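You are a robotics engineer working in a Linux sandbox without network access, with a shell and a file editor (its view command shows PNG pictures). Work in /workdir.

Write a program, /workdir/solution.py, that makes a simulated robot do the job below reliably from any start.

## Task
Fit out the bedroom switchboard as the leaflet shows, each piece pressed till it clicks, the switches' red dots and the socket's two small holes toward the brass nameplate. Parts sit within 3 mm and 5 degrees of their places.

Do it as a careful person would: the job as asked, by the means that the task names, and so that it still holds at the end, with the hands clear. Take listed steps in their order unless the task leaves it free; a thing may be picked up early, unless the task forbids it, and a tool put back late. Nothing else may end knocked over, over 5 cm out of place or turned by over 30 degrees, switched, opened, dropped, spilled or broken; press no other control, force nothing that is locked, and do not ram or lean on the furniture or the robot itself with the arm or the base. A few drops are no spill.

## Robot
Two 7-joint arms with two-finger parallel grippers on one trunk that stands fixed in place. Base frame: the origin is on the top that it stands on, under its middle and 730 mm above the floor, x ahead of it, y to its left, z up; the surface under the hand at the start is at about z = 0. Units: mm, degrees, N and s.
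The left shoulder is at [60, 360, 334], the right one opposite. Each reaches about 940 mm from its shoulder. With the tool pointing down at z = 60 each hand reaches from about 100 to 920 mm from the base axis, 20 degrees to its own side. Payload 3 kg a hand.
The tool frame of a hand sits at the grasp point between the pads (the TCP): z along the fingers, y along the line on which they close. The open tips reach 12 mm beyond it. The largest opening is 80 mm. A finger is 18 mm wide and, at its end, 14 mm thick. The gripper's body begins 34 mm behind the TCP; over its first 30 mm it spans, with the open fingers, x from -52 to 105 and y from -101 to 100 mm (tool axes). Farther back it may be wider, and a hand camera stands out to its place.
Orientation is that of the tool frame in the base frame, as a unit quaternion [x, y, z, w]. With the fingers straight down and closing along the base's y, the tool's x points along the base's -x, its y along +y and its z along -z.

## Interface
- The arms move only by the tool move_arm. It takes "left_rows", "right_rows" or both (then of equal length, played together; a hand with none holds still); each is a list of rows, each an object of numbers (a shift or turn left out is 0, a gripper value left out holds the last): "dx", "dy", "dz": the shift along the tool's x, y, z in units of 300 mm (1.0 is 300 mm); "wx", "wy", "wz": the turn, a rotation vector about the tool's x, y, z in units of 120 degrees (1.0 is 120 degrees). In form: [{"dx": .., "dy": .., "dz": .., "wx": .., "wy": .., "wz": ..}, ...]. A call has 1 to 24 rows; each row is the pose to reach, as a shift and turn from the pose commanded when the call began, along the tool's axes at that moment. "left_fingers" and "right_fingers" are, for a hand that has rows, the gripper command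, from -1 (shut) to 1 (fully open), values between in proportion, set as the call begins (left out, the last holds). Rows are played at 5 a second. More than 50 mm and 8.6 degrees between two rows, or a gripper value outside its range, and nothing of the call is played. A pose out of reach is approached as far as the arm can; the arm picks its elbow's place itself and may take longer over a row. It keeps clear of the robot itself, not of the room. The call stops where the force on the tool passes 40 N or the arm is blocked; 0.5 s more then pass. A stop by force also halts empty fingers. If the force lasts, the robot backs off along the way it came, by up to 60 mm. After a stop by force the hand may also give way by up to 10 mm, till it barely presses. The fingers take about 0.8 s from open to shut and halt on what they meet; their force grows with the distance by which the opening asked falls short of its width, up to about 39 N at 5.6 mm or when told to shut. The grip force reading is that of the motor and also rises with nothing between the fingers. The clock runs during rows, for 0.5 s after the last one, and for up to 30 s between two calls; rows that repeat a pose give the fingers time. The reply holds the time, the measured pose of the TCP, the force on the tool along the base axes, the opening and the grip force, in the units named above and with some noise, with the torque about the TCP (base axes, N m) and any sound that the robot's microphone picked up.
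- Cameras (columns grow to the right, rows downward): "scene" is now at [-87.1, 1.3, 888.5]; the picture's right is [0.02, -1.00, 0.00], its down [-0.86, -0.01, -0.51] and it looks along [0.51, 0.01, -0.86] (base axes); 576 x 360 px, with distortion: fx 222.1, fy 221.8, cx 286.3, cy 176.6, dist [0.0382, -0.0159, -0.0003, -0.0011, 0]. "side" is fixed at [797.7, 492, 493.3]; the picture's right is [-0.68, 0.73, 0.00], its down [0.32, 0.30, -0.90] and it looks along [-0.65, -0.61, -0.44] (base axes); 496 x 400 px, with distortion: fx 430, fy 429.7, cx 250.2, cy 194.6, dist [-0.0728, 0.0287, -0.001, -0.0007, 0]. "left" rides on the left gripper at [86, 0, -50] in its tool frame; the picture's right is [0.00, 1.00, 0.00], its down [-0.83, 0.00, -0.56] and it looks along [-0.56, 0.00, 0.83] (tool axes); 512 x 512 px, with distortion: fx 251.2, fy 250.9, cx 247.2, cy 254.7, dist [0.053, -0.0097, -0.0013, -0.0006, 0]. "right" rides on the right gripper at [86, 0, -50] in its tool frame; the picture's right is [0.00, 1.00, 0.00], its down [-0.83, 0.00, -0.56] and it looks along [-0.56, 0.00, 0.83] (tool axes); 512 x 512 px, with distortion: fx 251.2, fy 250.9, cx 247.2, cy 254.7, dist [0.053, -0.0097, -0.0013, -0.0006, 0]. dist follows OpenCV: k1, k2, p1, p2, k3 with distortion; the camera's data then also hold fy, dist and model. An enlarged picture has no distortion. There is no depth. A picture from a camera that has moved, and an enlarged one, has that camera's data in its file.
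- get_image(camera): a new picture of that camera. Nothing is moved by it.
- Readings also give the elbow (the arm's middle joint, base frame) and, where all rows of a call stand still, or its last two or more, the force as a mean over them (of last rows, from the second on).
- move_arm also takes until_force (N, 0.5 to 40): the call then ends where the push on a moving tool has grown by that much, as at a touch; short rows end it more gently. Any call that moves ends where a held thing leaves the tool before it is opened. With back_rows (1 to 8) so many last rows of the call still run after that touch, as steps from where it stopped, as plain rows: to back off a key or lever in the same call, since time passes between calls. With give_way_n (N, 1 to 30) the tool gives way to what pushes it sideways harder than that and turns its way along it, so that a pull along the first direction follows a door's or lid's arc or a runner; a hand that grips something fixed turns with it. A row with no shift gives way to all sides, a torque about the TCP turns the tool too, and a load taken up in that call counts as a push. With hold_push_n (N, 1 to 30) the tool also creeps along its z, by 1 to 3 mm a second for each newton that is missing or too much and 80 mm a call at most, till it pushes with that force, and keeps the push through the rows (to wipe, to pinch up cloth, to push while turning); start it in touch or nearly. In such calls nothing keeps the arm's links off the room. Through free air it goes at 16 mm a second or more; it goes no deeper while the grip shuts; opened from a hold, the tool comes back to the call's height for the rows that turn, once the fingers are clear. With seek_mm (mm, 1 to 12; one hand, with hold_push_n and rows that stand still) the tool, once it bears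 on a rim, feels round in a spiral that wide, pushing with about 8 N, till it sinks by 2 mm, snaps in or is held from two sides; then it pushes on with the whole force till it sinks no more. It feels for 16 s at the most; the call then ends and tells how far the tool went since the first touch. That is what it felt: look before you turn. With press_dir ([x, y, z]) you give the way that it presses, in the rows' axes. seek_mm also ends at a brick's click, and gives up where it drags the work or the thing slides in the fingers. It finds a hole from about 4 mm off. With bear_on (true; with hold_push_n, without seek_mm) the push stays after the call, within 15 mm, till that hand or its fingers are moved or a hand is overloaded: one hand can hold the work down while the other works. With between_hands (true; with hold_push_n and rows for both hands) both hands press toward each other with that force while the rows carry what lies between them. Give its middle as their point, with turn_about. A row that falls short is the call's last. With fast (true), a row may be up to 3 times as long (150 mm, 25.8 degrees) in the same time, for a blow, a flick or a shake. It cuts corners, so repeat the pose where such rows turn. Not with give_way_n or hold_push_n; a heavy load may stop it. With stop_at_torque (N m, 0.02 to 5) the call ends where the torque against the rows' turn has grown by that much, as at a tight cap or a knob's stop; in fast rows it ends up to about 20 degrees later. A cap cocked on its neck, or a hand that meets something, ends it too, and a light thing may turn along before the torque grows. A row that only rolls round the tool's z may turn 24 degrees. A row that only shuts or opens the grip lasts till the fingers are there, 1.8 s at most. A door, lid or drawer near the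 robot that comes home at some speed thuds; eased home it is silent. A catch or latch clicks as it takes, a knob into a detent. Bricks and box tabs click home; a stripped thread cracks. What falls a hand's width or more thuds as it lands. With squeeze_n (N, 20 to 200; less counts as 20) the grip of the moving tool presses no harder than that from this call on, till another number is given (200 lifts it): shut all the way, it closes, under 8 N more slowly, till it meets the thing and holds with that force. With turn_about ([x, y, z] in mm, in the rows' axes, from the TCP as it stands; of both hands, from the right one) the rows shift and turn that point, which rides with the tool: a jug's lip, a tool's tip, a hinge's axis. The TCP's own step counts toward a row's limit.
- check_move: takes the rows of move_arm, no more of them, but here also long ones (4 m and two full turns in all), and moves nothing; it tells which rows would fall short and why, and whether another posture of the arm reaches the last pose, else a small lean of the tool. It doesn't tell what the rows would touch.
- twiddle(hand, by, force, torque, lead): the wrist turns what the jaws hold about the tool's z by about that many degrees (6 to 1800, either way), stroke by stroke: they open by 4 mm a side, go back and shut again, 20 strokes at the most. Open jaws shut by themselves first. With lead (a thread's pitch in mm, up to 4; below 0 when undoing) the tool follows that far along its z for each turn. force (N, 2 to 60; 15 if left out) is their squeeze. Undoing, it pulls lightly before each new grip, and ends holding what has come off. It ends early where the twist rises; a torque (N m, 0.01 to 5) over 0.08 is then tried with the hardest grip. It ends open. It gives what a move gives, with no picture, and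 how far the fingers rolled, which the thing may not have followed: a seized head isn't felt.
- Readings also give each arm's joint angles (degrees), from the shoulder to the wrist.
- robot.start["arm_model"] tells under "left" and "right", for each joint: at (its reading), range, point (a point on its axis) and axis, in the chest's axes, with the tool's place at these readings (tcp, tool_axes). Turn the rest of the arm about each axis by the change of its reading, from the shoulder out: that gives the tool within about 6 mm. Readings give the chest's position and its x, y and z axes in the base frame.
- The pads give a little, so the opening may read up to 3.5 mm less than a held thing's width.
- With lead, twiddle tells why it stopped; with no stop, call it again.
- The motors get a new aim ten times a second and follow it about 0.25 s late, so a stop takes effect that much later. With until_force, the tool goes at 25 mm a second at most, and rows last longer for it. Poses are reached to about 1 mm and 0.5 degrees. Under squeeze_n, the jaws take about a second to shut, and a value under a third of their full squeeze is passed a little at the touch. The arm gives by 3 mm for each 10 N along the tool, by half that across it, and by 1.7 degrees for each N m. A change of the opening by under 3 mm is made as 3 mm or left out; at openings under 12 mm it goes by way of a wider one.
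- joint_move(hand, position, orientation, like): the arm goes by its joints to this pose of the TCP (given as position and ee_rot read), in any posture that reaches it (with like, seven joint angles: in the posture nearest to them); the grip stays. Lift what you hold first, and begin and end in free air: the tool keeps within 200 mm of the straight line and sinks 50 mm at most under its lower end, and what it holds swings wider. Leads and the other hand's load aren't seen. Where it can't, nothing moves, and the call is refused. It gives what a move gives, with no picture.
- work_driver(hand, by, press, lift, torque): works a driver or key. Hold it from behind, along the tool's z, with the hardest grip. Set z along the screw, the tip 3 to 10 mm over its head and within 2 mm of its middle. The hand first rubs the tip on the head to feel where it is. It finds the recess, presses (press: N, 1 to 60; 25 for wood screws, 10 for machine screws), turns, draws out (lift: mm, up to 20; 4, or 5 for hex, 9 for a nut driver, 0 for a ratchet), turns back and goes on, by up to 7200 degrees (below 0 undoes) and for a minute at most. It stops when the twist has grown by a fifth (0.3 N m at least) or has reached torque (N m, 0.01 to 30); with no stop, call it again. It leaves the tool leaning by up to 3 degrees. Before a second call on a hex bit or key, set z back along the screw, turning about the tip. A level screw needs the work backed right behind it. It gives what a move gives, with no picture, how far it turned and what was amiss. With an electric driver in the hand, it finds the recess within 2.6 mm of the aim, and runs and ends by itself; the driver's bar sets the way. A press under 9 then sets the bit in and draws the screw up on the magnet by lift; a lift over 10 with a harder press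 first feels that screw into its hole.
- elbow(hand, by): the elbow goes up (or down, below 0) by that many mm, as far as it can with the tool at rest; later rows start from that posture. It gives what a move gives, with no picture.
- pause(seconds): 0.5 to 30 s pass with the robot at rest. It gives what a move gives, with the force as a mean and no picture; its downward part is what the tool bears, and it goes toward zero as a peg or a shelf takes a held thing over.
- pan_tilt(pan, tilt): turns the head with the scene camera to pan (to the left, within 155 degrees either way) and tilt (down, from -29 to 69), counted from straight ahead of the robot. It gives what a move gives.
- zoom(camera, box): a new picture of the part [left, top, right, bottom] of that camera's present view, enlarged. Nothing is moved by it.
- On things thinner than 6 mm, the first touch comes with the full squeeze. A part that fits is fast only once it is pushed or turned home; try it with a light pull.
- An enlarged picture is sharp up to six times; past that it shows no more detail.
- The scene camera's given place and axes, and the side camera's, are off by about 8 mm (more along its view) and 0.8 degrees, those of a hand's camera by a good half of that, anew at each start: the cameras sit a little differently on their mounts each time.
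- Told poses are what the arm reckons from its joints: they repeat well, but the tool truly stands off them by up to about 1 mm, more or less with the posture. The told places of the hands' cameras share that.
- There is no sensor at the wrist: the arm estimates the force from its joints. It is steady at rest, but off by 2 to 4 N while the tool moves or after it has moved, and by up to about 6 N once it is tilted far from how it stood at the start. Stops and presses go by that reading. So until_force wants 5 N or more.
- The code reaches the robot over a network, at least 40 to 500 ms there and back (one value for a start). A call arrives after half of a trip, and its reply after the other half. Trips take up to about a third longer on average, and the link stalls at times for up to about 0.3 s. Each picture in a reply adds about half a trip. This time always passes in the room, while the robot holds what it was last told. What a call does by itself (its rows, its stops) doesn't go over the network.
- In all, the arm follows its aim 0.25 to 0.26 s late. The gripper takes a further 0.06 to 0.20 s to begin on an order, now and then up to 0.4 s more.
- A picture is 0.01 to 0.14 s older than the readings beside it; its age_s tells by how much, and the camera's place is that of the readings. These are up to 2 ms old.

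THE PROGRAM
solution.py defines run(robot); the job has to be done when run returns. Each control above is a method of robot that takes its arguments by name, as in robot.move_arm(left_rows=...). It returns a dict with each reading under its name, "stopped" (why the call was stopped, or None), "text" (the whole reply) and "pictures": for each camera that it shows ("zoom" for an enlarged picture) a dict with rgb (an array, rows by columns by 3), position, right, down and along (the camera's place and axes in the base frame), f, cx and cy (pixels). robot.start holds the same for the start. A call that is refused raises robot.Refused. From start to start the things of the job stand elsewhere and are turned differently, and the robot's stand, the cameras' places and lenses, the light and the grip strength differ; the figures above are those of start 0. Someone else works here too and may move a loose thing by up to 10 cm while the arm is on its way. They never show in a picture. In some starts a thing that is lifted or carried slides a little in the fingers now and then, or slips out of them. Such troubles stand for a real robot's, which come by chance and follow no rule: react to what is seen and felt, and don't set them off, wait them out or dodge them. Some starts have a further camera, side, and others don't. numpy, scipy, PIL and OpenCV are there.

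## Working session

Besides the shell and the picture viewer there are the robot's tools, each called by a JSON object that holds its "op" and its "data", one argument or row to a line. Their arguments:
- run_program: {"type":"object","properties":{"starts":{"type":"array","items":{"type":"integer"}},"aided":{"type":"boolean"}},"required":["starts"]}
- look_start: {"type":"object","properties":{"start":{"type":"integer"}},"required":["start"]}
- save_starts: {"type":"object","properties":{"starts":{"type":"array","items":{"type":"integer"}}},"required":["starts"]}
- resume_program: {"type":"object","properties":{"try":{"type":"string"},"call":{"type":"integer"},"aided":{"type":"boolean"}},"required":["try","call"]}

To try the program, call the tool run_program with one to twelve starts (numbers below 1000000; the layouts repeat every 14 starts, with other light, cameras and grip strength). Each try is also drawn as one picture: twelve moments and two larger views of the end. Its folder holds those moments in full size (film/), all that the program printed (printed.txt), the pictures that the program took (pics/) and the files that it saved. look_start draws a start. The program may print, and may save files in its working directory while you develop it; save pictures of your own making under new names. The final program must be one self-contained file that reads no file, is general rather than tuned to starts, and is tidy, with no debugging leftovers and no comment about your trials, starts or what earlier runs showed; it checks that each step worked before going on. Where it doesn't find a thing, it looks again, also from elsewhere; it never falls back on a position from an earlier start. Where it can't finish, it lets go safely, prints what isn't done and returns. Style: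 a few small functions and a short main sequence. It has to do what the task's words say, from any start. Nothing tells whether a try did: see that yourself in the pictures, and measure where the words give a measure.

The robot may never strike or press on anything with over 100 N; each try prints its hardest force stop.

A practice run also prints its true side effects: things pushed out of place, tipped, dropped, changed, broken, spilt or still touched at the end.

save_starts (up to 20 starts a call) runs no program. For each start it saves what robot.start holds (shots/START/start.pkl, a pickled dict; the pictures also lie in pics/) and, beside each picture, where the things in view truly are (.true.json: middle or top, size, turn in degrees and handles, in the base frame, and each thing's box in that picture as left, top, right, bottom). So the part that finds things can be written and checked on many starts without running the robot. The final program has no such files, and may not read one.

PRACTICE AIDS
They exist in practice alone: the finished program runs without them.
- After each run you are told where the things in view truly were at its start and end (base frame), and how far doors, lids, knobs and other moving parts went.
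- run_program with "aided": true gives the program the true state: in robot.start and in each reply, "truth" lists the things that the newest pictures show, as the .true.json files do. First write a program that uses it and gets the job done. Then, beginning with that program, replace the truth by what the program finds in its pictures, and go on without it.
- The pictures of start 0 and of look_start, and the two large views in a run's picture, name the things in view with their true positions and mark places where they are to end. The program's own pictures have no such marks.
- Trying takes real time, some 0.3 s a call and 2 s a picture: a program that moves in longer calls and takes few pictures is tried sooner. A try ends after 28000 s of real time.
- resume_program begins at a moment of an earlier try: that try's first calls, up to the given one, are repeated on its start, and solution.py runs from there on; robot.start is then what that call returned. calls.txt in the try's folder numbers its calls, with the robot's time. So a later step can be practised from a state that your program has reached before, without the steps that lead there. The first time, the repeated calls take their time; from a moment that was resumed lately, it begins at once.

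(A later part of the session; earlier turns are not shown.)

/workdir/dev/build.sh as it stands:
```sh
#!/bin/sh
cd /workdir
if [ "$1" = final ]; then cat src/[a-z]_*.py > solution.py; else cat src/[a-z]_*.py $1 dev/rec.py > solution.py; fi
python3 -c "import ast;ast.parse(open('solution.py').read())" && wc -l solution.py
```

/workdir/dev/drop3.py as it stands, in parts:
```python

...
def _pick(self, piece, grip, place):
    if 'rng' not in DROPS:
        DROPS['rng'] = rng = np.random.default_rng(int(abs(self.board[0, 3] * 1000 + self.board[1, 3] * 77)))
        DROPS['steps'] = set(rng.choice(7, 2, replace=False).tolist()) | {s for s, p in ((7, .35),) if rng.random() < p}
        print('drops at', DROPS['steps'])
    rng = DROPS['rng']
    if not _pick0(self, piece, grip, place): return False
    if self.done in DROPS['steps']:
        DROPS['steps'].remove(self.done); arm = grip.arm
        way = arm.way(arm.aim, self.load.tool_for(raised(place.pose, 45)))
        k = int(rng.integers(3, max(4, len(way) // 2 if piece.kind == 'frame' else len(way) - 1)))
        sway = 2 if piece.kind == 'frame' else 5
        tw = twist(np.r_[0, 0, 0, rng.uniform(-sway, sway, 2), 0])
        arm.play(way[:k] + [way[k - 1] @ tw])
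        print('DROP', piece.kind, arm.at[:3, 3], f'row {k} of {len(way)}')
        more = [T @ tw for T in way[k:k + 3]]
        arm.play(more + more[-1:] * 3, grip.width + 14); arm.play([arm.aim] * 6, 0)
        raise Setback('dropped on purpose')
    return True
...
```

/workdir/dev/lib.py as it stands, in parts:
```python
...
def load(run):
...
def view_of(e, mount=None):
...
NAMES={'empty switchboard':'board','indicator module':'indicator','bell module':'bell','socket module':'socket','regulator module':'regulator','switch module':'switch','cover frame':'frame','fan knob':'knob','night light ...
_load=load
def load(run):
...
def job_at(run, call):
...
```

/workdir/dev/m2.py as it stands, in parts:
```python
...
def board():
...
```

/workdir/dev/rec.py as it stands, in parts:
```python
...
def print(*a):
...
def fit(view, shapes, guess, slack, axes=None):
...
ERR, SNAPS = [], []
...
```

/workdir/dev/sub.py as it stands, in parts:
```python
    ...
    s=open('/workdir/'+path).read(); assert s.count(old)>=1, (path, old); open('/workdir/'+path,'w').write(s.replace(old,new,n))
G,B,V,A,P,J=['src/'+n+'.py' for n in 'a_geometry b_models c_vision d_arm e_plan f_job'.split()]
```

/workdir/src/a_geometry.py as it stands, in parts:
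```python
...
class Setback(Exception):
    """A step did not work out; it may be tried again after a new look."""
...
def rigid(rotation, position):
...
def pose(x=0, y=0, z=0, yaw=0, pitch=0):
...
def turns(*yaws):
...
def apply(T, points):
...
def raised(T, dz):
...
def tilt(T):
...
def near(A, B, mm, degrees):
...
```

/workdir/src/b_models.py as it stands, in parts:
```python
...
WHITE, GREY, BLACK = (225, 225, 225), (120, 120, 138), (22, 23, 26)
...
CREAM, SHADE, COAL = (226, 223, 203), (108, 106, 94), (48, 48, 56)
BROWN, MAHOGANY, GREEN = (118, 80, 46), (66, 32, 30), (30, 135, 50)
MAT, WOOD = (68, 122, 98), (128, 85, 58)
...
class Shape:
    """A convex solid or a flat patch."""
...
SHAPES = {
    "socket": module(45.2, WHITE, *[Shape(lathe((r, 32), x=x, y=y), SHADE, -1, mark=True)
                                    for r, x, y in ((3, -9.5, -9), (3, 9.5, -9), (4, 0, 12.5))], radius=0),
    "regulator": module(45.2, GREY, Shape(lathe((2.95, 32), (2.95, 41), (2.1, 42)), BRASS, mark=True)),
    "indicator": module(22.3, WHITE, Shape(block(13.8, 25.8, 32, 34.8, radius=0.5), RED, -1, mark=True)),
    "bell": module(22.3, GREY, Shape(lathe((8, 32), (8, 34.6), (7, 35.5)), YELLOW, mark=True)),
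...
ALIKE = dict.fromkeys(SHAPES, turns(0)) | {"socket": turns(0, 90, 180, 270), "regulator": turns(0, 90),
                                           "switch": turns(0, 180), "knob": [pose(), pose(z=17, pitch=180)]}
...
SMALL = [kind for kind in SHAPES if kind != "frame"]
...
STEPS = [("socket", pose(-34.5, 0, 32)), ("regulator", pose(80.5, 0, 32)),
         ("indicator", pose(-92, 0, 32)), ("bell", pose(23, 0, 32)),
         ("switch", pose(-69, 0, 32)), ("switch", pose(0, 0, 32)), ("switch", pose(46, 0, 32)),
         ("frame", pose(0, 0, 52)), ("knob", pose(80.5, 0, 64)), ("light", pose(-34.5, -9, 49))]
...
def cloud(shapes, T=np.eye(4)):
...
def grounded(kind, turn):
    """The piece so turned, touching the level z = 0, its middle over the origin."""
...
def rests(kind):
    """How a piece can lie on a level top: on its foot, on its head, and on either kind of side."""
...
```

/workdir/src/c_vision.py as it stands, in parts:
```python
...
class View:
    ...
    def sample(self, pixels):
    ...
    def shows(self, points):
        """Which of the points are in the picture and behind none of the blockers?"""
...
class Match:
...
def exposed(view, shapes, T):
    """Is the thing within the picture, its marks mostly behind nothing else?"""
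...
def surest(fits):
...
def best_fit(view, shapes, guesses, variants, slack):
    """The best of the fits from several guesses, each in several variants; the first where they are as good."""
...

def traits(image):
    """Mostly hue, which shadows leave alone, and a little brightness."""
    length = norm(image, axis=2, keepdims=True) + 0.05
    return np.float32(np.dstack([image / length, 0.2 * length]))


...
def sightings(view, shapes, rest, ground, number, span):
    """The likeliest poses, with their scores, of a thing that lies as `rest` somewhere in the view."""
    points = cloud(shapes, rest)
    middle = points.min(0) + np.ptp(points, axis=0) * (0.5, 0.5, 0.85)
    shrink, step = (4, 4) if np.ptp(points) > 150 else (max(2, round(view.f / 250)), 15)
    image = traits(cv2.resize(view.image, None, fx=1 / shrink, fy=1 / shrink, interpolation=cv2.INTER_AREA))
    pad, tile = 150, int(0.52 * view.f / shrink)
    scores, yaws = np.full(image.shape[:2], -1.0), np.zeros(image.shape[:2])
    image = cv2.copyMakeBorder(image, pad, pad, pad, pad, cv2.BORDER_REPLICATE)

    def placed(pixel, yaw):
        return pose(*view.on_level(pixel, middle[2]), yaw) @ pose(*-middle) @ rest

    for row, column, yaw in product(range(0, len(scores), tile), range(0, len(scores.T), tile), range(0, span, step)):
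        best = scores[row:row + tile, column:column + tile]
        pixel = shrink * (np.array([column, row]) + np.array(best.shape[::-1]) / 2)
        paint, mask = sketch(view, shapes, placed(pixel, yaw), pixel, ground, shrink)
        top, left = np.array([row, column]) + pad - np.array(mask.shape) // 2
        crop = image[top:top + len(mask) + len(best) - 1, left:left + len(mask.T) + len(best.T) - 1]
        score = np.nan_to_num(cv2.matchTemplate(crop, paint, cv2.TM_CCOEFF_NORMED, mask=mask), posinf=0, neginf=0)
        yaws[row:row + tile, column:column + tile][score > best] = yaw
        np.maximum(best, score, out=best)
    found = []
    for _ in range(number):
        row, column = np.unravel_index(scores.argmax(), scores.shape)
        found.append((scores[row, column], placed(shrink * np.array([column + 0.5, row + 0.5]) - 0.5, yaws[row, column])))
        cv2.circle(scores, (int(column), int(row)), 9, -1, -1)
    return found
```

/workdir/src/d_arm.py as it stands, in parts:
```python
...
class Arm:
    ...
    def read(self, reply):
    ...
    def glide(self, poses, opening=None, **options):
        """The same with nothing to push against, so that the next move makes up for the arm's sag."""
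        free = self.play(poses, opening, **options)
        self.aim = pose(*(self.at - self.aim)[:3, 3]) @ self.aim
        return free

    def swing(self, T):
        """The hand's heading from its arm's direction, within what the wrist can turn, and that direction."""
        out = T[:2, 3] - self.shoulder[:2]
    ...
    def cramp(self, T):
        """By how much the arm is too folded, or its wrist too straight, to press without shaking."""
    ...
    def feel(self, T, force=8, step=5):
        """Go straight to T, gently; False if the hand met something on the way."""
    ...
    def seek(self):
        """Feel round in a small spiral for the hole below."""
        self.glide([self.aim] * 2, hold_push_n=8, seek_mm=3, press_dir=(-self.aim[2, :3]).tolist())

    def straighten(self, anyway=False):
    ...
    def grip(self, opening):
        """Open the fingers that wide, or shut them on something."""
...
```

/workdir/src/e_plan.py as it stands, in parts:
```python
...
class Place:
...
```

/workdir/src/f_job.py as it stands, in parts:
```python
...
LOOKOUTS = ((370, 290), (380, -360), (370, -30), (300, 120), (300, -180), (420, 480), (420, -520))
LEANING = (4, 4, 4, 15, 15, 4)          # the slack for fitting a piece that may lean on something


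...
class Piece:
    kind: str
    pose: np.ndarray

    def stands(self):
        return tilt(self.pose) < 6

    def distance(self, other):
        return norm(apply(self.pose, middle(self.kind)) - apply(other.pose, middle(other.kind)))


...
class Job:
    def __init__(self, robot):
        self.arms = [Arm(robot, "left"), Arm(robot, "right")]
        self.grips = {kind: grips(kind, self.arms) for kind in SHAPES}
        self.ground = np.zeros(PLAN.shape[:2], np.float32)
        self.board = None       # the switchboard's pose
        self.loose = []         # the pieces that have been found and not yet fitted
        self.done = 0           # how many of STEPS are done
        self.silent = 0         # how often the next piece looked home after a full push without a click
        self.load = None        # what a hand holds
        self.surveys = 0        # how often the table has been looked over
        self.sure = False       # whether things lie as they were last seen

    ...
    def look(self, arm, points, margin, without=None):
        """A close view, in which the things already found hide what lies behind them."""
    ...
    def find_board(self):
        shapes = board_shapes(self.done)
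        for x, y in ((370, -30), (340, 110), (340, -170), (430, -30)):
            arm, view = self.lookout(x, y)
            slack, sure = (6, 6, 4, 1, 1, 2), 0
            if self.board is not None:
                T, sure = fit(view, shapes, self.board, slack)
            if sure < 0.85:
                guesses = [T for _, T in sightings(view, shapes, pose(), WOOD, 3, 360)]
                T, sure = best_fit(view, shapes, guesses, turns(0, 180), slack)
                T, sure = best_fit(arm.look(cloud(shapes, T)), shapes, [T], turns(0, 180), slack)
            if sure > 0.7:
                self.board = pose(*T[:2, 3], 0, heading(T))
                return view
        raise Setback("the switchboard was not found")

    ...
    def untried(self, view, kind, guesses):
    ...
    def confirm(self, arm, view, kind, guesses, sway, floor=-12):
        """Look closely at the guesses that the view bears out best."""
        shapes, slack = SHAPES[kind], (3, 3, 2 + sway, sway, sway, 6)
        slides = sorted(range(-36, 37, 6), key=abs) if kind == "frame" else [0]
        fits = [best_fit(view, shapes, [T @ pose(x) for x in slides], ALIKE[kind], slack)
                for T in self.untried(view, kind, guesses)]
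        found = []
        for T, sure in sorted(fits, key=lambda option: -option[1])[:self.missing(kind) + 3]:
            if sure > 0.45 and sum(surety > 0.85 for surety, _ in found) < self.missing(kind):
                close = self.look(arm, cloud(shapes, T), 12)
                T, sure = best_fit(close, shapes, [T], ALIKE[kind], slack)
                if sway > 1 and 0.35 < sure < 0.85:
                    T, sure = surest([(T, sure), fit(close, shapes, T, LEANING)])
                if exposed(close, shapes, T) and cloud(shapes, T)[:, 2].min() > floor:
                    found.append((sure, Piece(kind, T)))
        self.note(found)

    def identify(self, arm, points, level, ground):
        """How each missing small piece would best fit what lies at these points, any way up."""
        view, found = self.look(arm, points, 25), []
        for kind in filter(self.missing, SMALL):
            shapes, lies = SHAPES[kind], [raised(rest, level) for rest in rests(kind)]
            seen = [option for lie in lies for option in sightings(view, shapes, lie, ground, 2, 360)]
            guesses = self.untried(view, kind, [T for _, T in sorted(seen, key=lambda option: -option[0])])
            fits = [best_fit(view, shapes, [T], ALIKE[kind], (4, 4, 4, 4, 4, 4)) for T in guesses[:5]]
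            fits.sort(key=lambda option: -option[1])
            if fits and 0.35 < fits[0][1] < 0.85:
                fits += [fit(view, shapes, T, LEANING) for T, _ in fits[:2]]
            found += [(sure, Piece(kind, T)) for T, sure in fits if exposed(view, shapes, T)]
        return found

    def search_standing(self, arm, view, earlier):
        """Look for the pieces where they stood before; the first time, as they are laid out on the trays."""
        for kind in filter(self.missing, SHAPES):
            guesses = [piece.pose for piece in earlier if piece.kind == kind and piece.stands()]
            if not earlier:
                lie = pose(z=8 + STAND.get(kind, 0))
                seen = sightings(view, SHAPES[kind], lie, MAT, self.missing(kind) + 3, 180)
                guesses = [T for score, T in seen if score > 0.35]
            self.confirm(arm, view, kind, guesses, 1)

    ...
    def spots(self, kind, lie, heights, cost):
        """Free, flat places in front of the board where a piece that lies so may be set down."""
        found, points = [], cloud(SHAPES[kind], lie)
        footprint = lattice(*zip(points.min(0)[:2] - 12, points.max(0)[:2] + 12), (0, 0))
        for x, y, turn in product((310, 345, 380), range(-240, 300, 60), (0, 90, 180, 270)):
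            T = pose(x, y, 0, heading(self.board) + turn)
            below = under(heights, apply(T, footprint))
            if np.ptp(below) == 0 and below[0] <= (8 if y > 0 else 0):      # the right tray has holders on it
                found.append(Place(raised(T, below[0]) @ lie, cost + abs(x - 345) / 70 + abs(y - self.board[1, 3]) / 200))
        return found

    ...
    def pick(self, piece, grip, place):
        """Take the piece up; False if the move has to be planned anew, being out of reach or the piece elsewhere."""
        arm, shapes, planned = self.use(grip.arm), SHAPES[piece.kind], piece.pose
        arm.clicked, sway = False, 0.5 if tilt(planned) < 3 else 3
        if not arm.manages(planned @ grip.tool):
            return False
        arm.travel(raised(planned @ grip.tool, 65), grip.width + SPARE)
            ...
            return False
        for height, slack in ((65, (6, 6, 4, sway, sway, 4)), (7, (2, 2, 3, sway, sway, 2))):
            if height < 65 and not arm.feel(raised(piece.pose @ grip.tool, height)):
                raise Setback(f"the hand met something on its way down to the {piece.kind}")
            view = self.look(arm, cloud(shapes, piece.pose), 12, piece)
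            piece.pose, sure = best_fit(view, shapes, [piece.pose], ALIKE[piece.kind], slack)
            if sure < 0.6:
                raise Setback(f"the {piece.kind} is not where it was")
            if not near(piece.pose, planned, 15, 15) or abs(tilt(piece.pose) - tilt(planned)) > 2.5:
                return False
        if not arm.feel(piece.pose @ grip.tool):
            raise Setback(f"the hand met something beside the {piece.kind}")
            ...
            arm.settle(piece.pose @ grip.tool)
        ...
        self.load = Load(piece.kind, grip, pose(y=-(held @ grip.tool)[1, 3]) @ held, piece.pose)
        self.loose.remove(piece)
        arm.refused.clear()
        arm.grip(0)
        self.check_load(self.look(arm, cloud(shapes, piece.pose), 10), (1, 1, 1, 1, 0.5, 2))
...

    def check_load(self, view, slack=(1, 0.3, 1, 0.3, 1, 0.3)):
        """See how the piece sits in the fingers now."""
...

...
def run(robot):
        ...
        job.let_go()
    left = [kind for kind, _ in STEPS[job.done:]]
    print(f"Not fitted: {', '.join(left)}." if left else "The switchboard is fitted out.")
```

View /tmp/raw.png

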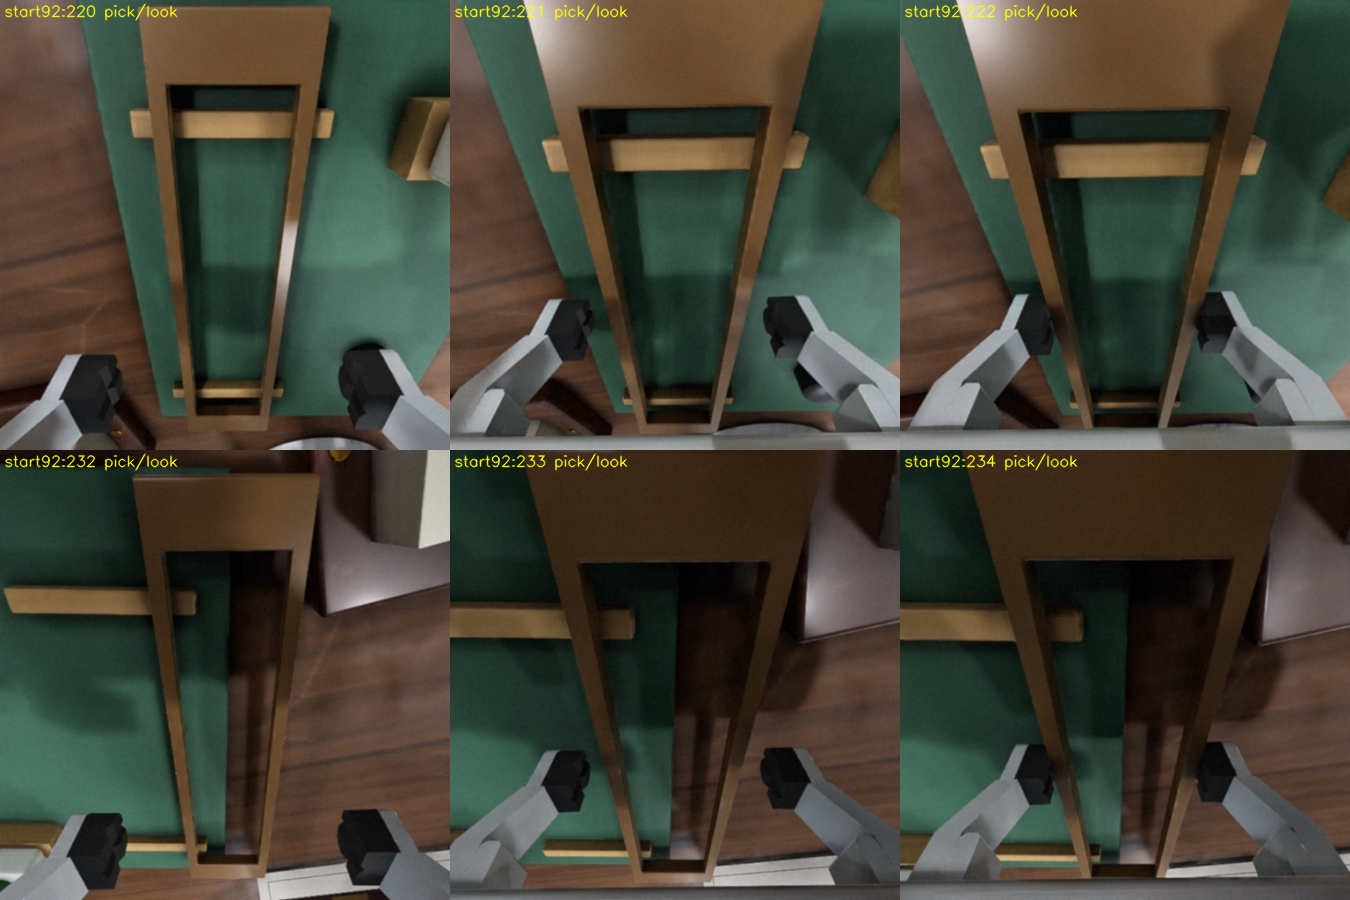

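```bash
cd /workdir; cp -r src dev/src_032; python3 - <<'E'
import re
def sub(path, old, new, n=1):
    s=open(path).read(); assert s.count(old)==n, (old, s.count(old)); open(path,'w').write(s.replace(old,new))
B,V,A,P,J=[f'/workdir/src/{n}.py' for n in ('b_models','c_vision','d_arm','e_plan','f_job')]

# --- models: slanted lies
open(B,'a').write('''

@cache
def slants(kind):
    """How it may lie where it leans on something."""
    tips = Rotation.from_rotvec([(25, 0, 0), (-25, 0, 0), (0, 25, 0), (0, -25, 0)], degrees=True)
    return [grounded(kind, tip * Rotation.from_matrix(rest[:3, :3])) for rest in rests(kind) for tip in tips]
''')

# --- vision
sub(V,'''def traits(image):''','''def fit_piece(view, kind, guesses, slack):
    """The same for a piece. A knob's outline is alike either way up, so its bore is looked for first."""
    order = -1 if kind == "knob" and (inv(guesses[0]) @ view.camera)[2, 3] > 30 else 1
    return best_fit(view, SHAPES[kind], guesses, ALIKE[kind][::order], slack)


def fit_leaning(view, shapes, T, sure):
    """Go on from a middling fit while that betters it: the thing may lean, and so lie nearer or farther."""
    for _ in range(4):
        if 0.35 < sure < 0.85:
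            centre, before = apply(T, cloud(shapes).mean(0)), sure
            sight = rigid(Rotation.align_vectors([view.camera[:3, 3] - centre], [(0, 0, 1)])[0], centre)
            T, sure = surest([(T, sure), fit(view, shapes, T, (3, 3, 9, 15, 15, 4), sight)])
            if sure < before + 0.01:
                break
    return T, sure


def traits(image):''')
sub(V,'''        found.append((scores[row, column], placed(shrink * np.array([column + 0.5, row + 0.5]) - 0.5, yaws[row, column])))
''','''        pixel = shrink * np.array([column + 0.5, row + 0.5]) - 0.5
        found.append((scores[row, column], placed(pixel, yaws[row, column])))
''')

# --- arm
sub(A,'''        self.aim = pose(*(self.at - self.aim)[:3, 3]) @ self.aim
        return free
''','''        self.aim = pose(*(self.at - self.aim)[:3, 3]) @ self.aim
        if not near(self.at, self.aim, 1, 1.2):     # the robot has not turned it as asked
            self.aim = self.at
        return free
''')
sub(A,'''        """Feel round in a small spiral for the hole below."""
        self.glide([self.aim] * 2, hold_push_n=8, seek_mm=3, press_dir=(-self.aim[2, :3]).tolist())
''','''        """Feel round in a small spiral for the hole below, unless the arm is so folded that it would hammer."""
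        if self.cramp(self.at) < 60:
            self.glide([self.aim] * 2, hold_push_n=8, seek_mm=3, press_dir=(-self.aim[2, :3]).tolist())
''')

# --- job
sub(J,'''LEANING = (4, 4, 4, 15, 15, 4)          # the slack for fitting a piece that may lean on something
''','')
sub(J,'''    kind: str
    pose: np.ndarray

    def stands''','''    kind: str
    pose: np.ndarray
    approaches: int = 0     # how often a hand has come to take it

    def stands''')
sub(J,'''                guesses = [T for _, T in sightings(view, shapes, pose(), WOOD, 3, 360)]
                T, sure = best_fit(view, shapes, guesses, turns(0, 180), slack)
''','''                seen = sightings(view, shapes, pose(), WOOD, 3, 360)
                guesses = [T for _, T in seen if view.shows(cloud(shapes, T)).mean() > 0.5]
                if not guesses:
                    continue
                T, sure = best_fit(view, shapes, guesses, turns(0, 180), slack)
''')
sub(J,'''        fits = [best_fit(view, shapes, [T @ pose(x) for x in slides], ALIKE[kind], slack)
                for T in self.untried(view, kind, guesses)]
''','''        fits = [fit_piece(view, kind, [T @ pose(x) for x in slides], slack) for T in self.untried(view, kind, guesses)]
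''')
sub(J,'''                T, sure = best_fit(close, shapes, [T], ALIKE[kind], slack)
                if sway > 1 and 0.35 < sure < 0.85:
                    T, sure = surest([(T, sure), fit(close, shapes, T, LEANING)])
''','''                T, sure = fit_piece(close, kind, [T], slack)
                if sway > 1:
                    T, sure = fit_leaning(close, shapes, T, sure)
''')
s=open(J).read(); a=s.index('        view, found = self.look(arm, points, 25), []'); b=s.index('    def search_standing')
open(J,'w').write(s[:a]+'''        view, found = self.look(arm, points, 25), []
        for lies, kind in product((rests, slants), filter(self.missing, SMALL)):
            if lies is rests or 0.35 < max((sure for sure, _ in found), default=0) < 0.85:
                shapes = SHAPES[kind]
                seen = sum((sightings(view, shapes, raised(T, level), ground, 2, 360) for T in lies(kind)), [])
                guesses = self.untried(view, kind, [T for _, T in sorted(seen, key=lambda option: -option[0])])
                fits = [fit_piece(view, kind, [T], (4, 4, 4, 4, 4, 4)) for T in guesses[:6]]
                fits.sort(key=lambda option: -option[1])
                if fits and fits[0][1] < 0.85:
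                    fits[:3] = [fit_leaning(view, shapes, *option) for option in fits[:3]]
                found += [(sure, Piece(kind, T)) for T, sure in fits if exposed(view, shapes, T)]
        return found

'''+s[b:])
sub(J,'''        for height, slack in ((65, (6, 6, 4, sway, sway, 4)), (7, (2, 2, 3, sway, sway, 2))):
            if height < 65 and not arm.feel(raised(piece.pose @ grip.tool, height)):
                raise Setback(f"the hand met something on its way down to the {piece.kind}")
            view = self.look(arm, cloud(shapes, piece.pose), 12, piece)
            piece.pose, sure = best_fit(view, shapes, [piece.pose], ALIKE[piece.kind], slack)
            if sure < 0.6:
                raise Setback(f"the {piece.kind} is not where it was")
            if not near(piece.pose, planned, 15, 15) or abs(tilt(piece.pose) - tilt(planned)) > 2.5:
                return False
''','''        piece.approaches += 1
        for height, slack in ((65, (6, 6, 4, sway, sway, 4)), (7, (2, 2, 3, sway, sway, 2))):
            if height < 65 and not arm.feel(raised(piece.pose @ grip.tool, height)):
                raise Setback(f"the hand met something on its way down to the {piece.kind}")
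            self.check_piece(arm, piece, slack, any_turn=height == 65 and piece.approaches < 4)
            tipped = abs(tilt(piece.pose) - tilt(planned)) > 2.5 and piece.approaches < 3
            if tipped or not near(piece.pose, planned, 15, 15):
                return False
''')
sub(J,'''    def check_load(self''','''    def check_piece(self, arm, piece, slack, any_turn):
        """See how a loose piece lies now."""
        shapes, T = SHAPES[piece.kind], piece.pose
        view = self.look(arm, cloud(shapes, T), 12, piece)
        T, sure = fit_piece(view, piece.kind, [T], slack) if any_turn else fit(view, shapes, T, slack)
        if sure < 0.75 and not piece.stands():
            T, sure = fit_leaning(view, shapes, T, sure)
        if sure < 0.6:
            raise Setback(f"the {piece.kind} is not where it was")
        piece.pose = T

    def check_load(self''')
sub(J,'''        self.load = None        # what a hand holds
''','''        self.unheard = []       # the pieces that were left so
        self.load = None        # what a hand holds
''')
sub(J,'''        self.loose.remove(piece)
        self.done, self.silent''','''        self.loose.remove(piece)
        self.unheard += [] if heard else [load.kind]
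        self.done, self.silent''')
sub(J,'''    left = [kind for kind, _ in STEPS[job.done:]]
    print(f"Not fitted: {', '.join(left)}." if left else "The switchboard is fitted out.")''','''    if job.unheard:
        print(f"In place, but not heard to click: {', '.join(job.unheard)}.")
    left = [kind for kind, _ in STEPS[job.done:]]
    print(f"Not fitted: {', '.join(left)}." if left else "All pieces are in place.")''')
sub(J,'''                found.append(Place(raised(T, below[0]) @ lie, cost + abs(x - 345) / 70 + abs(y - self.board[1, 3]) / 200))
''','''                detour = abs(x - 345) / 70 + abs(y - self.board[1, 3]) / 200
                found.append(Place(raised(T, below[0]) @ lie, cost + detour))
''')
E
cat src/[a-z]_*.py | awk 'length>120' ; grep -n "pick/look\|'confirm', 'lookout'" dev/rec.py | cut -c1-120
```

```text
28:    if not any(w in e['why'] for w in ('confirm', 'lookout', 'identify')):
```

```bash
cd /workdir; cat > dev/ident_test.py <<'E'
exec(open('/workdir/dev/lib.py').read())
import random
part=int(sys.argv[1]); random.seed(1); cases=[]
for d in sorted(glob.glob('/workdir/runs/03[12]_*')):
    L=_load(d[14:]); ERR,SN=pickle.load(open(d+'/state.pkl','rb'))
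    c=[(d[14:],n,e,[s for s in SN if s['call']<=e['call']][-1:]) for n,e in enumerate(L) if 'identify' in e['why'] and e['fits'] and len({f['name'] for f in e['fits']})==1]
    cases+=random.sample(c,min(len(c),2))
job=job_at('032_start99',100)
for run,n,e,s in cases[part::2]:
    e['picture']['rgb']=cv2.imdecode(e['picture']['jpg'],1); kind=e['fits'][0]['name']
    v=view_of(e); v.blockers+=[Shape(p,BLACK) for p in e['fits'][0]['blockers']]
    job.look=lambda *a,**k: v; job.missing=lambda k: int(k==kind); job.is_new=lambda p: True
    low=cloud(SHAPES[kind],e['fits'][0]['guess'])[:,2].min(); level,ground=min(((0,WOOD),(8,MAT),(18,MAHOGANY),(55,CREAM)),key=lambda o:abs(o[0]-low))
    t0=time.time(); found=job.identify(None,None,level,ground)
    if not found: continue
    sure,p=max(found,key=lambda o:o[0]); c=cloud(SHAPES[kind]); c=apply(p.pose,(c.min(0)+c.max(0))/2)
    t=min([t for t in e['truth'] if NAMES.get(t['name'])==kind] or [dict(centre=(0,0,0),tilt=0)],key=lambda t:norm(c-t['centre']))
    print(run,n,kind,level,f"old {max(f['sure'] for f in e['fits']):.2f} new {sure:.2f} off {norm(c-t['centre']):.0f} tilt {tilt(p.pose):.0f}/{t['tilt']} {time.time()-t0:.0f}s",flush=True)
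E
(OMP_NUM_THREADS=1 timeout 560 python3 dev/ident_test.py 0 > /tmp/l0.txt 2>&1 &  OMP_NUM_THREADS=1 timeout 560 python3 dev/ident_test.py 1 > /tmp/l1.txt 2>&1; wait); cat /tmp/l0.txt /tmp/l1.txt | sort
```

```text
031_start80 125 knob 8 old 0.99 new 0.99 off 3 tilt 0/0 1s
031_start80 126 knob 0 old 0.12 new 0.11 off 440 tilt 1/0 1s
031_start81 108 light 8 old 0.19 new 0.22 off 312 tilt 2/88 1s
031_start81 30 light 0 old 0.23 new 0.25 off 197 tilt 1/0 1s
031_start82 117 light 8 old 0.95 new 0.94 off 3 tilt 88/88 1s
031_start82 98 knob 8 old 0.93 new 0.94 off 3 tilt 0/0 1s
031_start83 47 regulator 0 old 0.50 new 0.57 off 146 tilt 7/0 11s
031_start83 65 regulator 8 old 0.99 new 0.99 off 1 tilt 1/0 2s
031_start84 31 socket 0 old 0.72 new 0.70 off 133 tilt 179/0 11s
031_start84 32 light 0 old 0.17 new 0.14 off 927 tilt 102/0 4s
031_start85 119 switch 0 old 0.61 new 0.64 off 78 tilt 14/0 11s
031_start85 45 regulator 8 old 0.95 new 0.95 off 1 tilt 0/0 2s
031_start86 129 light 8 old 0.34 new 0.34 off 334 tilt 0/105 1s
031_start86 146 light 8 old 1.00 new 1.00 off 1 tilt 1/0 1s
031_start87 156 light 8 old 0.97 new 0.97 off 1 tilt 88/88 1s
031_start87 26 socket 0 old 0.27 new 0.26 off 239 tilt 84/0 6s
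031_start88 29 socket 0 old 0.06 new 0.08 off 189 tilt 178/0 2s
031_start88 89 switch 8 old 0.97 new 0.97 off 1 tilt 84/84 1s
031_start90 116 light 0 old 0.97 new 0.98 off 2 tilt 105/105 1s
031_start90 127 light 0 old 0.19 new 0.20 off 102 tilt 3/90 1s
031_start91 134 light 8 old 0.21 new 0.19 off 263 tilt 2/88 1s
032_start100 44 socket 0 old 0.15 new 0.16 off 143 tilt 179/101 2s
032_start100 65 socket 0 old 1.00 new 1.00 off 0 tilt 0/0 1s
032_start101 177 knob 8 old 1.00 new 1.00 off 2 tilt 2/0 1s
032_start101 98 bell 0 old 0.18 new 0.16 off 232 tilt 1/84 1s
032_start102 31 socket 8 old 1.00 new 1.00 off 1 tilt 0/0 2s
032_start102 58 regulator 0 old 0.99 new 0.99 off 2 tilt 1/0 2s
032_start103 56 regulator 0 old 0.26 new 0.26 off 713 tilt 90/0 1s
032_start103 64 regulator 55 old 0.25 new 0.25 off 125 tilt 0/0 7s
032_start92 213 switch 8 old 0.99 new 0.99 off 2 tilt 0/0 1s
032_start92 30 light 0 old 0.22 new 0.22 off 988 tilt 88/0 4s
032_start93 244 light 0 old 0.07 new 0.07 off 479 tilt 101/122 1s
032_start93 354 light 8 old 0.24 new 0.22 off 191 tilt 88/122 1s
032_start94 121 bell 0 old 0.88 new 0.95 off 2 tilt 179/180 3s
032_start94 57 socket 55 old 0.85 new 0.87 off 45 tilt 173/27 10s
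032_start95 70 socket 0 old 0.07 new 0.09 off 221 tilt 178/0 2s
032_start95 71 socket 0 old 1.00 new 1.00 off 417 tilt 180/0 2s
032_start96 210 regulator 0 old 0.27 new 0.30 off 307 tilt 2/28 2s
032_start96 285 regulator 55 old 0.32 new 0.33 off 118 tilt 158/28 6s
032_start97 114 indicator 0 old 0.57 new 0.60 off 77 tilt 17/84 8s
032_start97 239 switch 0 old 0.90 new 0.89 off 2 tilt 84/84 1s
032_start98 151 switch 0 old 0.14 new 0.12 off 171 tilt 80/0 2s
032_start98 89 regulator 0 old 0.95 new 0.95 off 2 tilt 85/84 2s
032_start99 143 switch 0 old 0.92 new 0.92 off 1 tilt 84/84 1s
032_start99 55 indicator 0 old 0.37 new 0.39 off 75 tilt 3/180 10s
```

```bash
cd /workdir; sed -i 's/^        arm.play(way\[:k\] + \[way\[k - 1\] @ tw\])/        if not arm.play(way[:k] + [way[k - 1] @ tw]): raise Setback("slipped")/' dev/drop3.py; sed -i "s/for s, p in ((7, .35),)/for s, p in ((7, .2), (8, .35), (9, .35))/" dev/drop3.py; dev/build.sh dev/drop3.py; python3 -m pyflakes solution.py 2>/dev/null | head
```

```text
1479 solution.py
```

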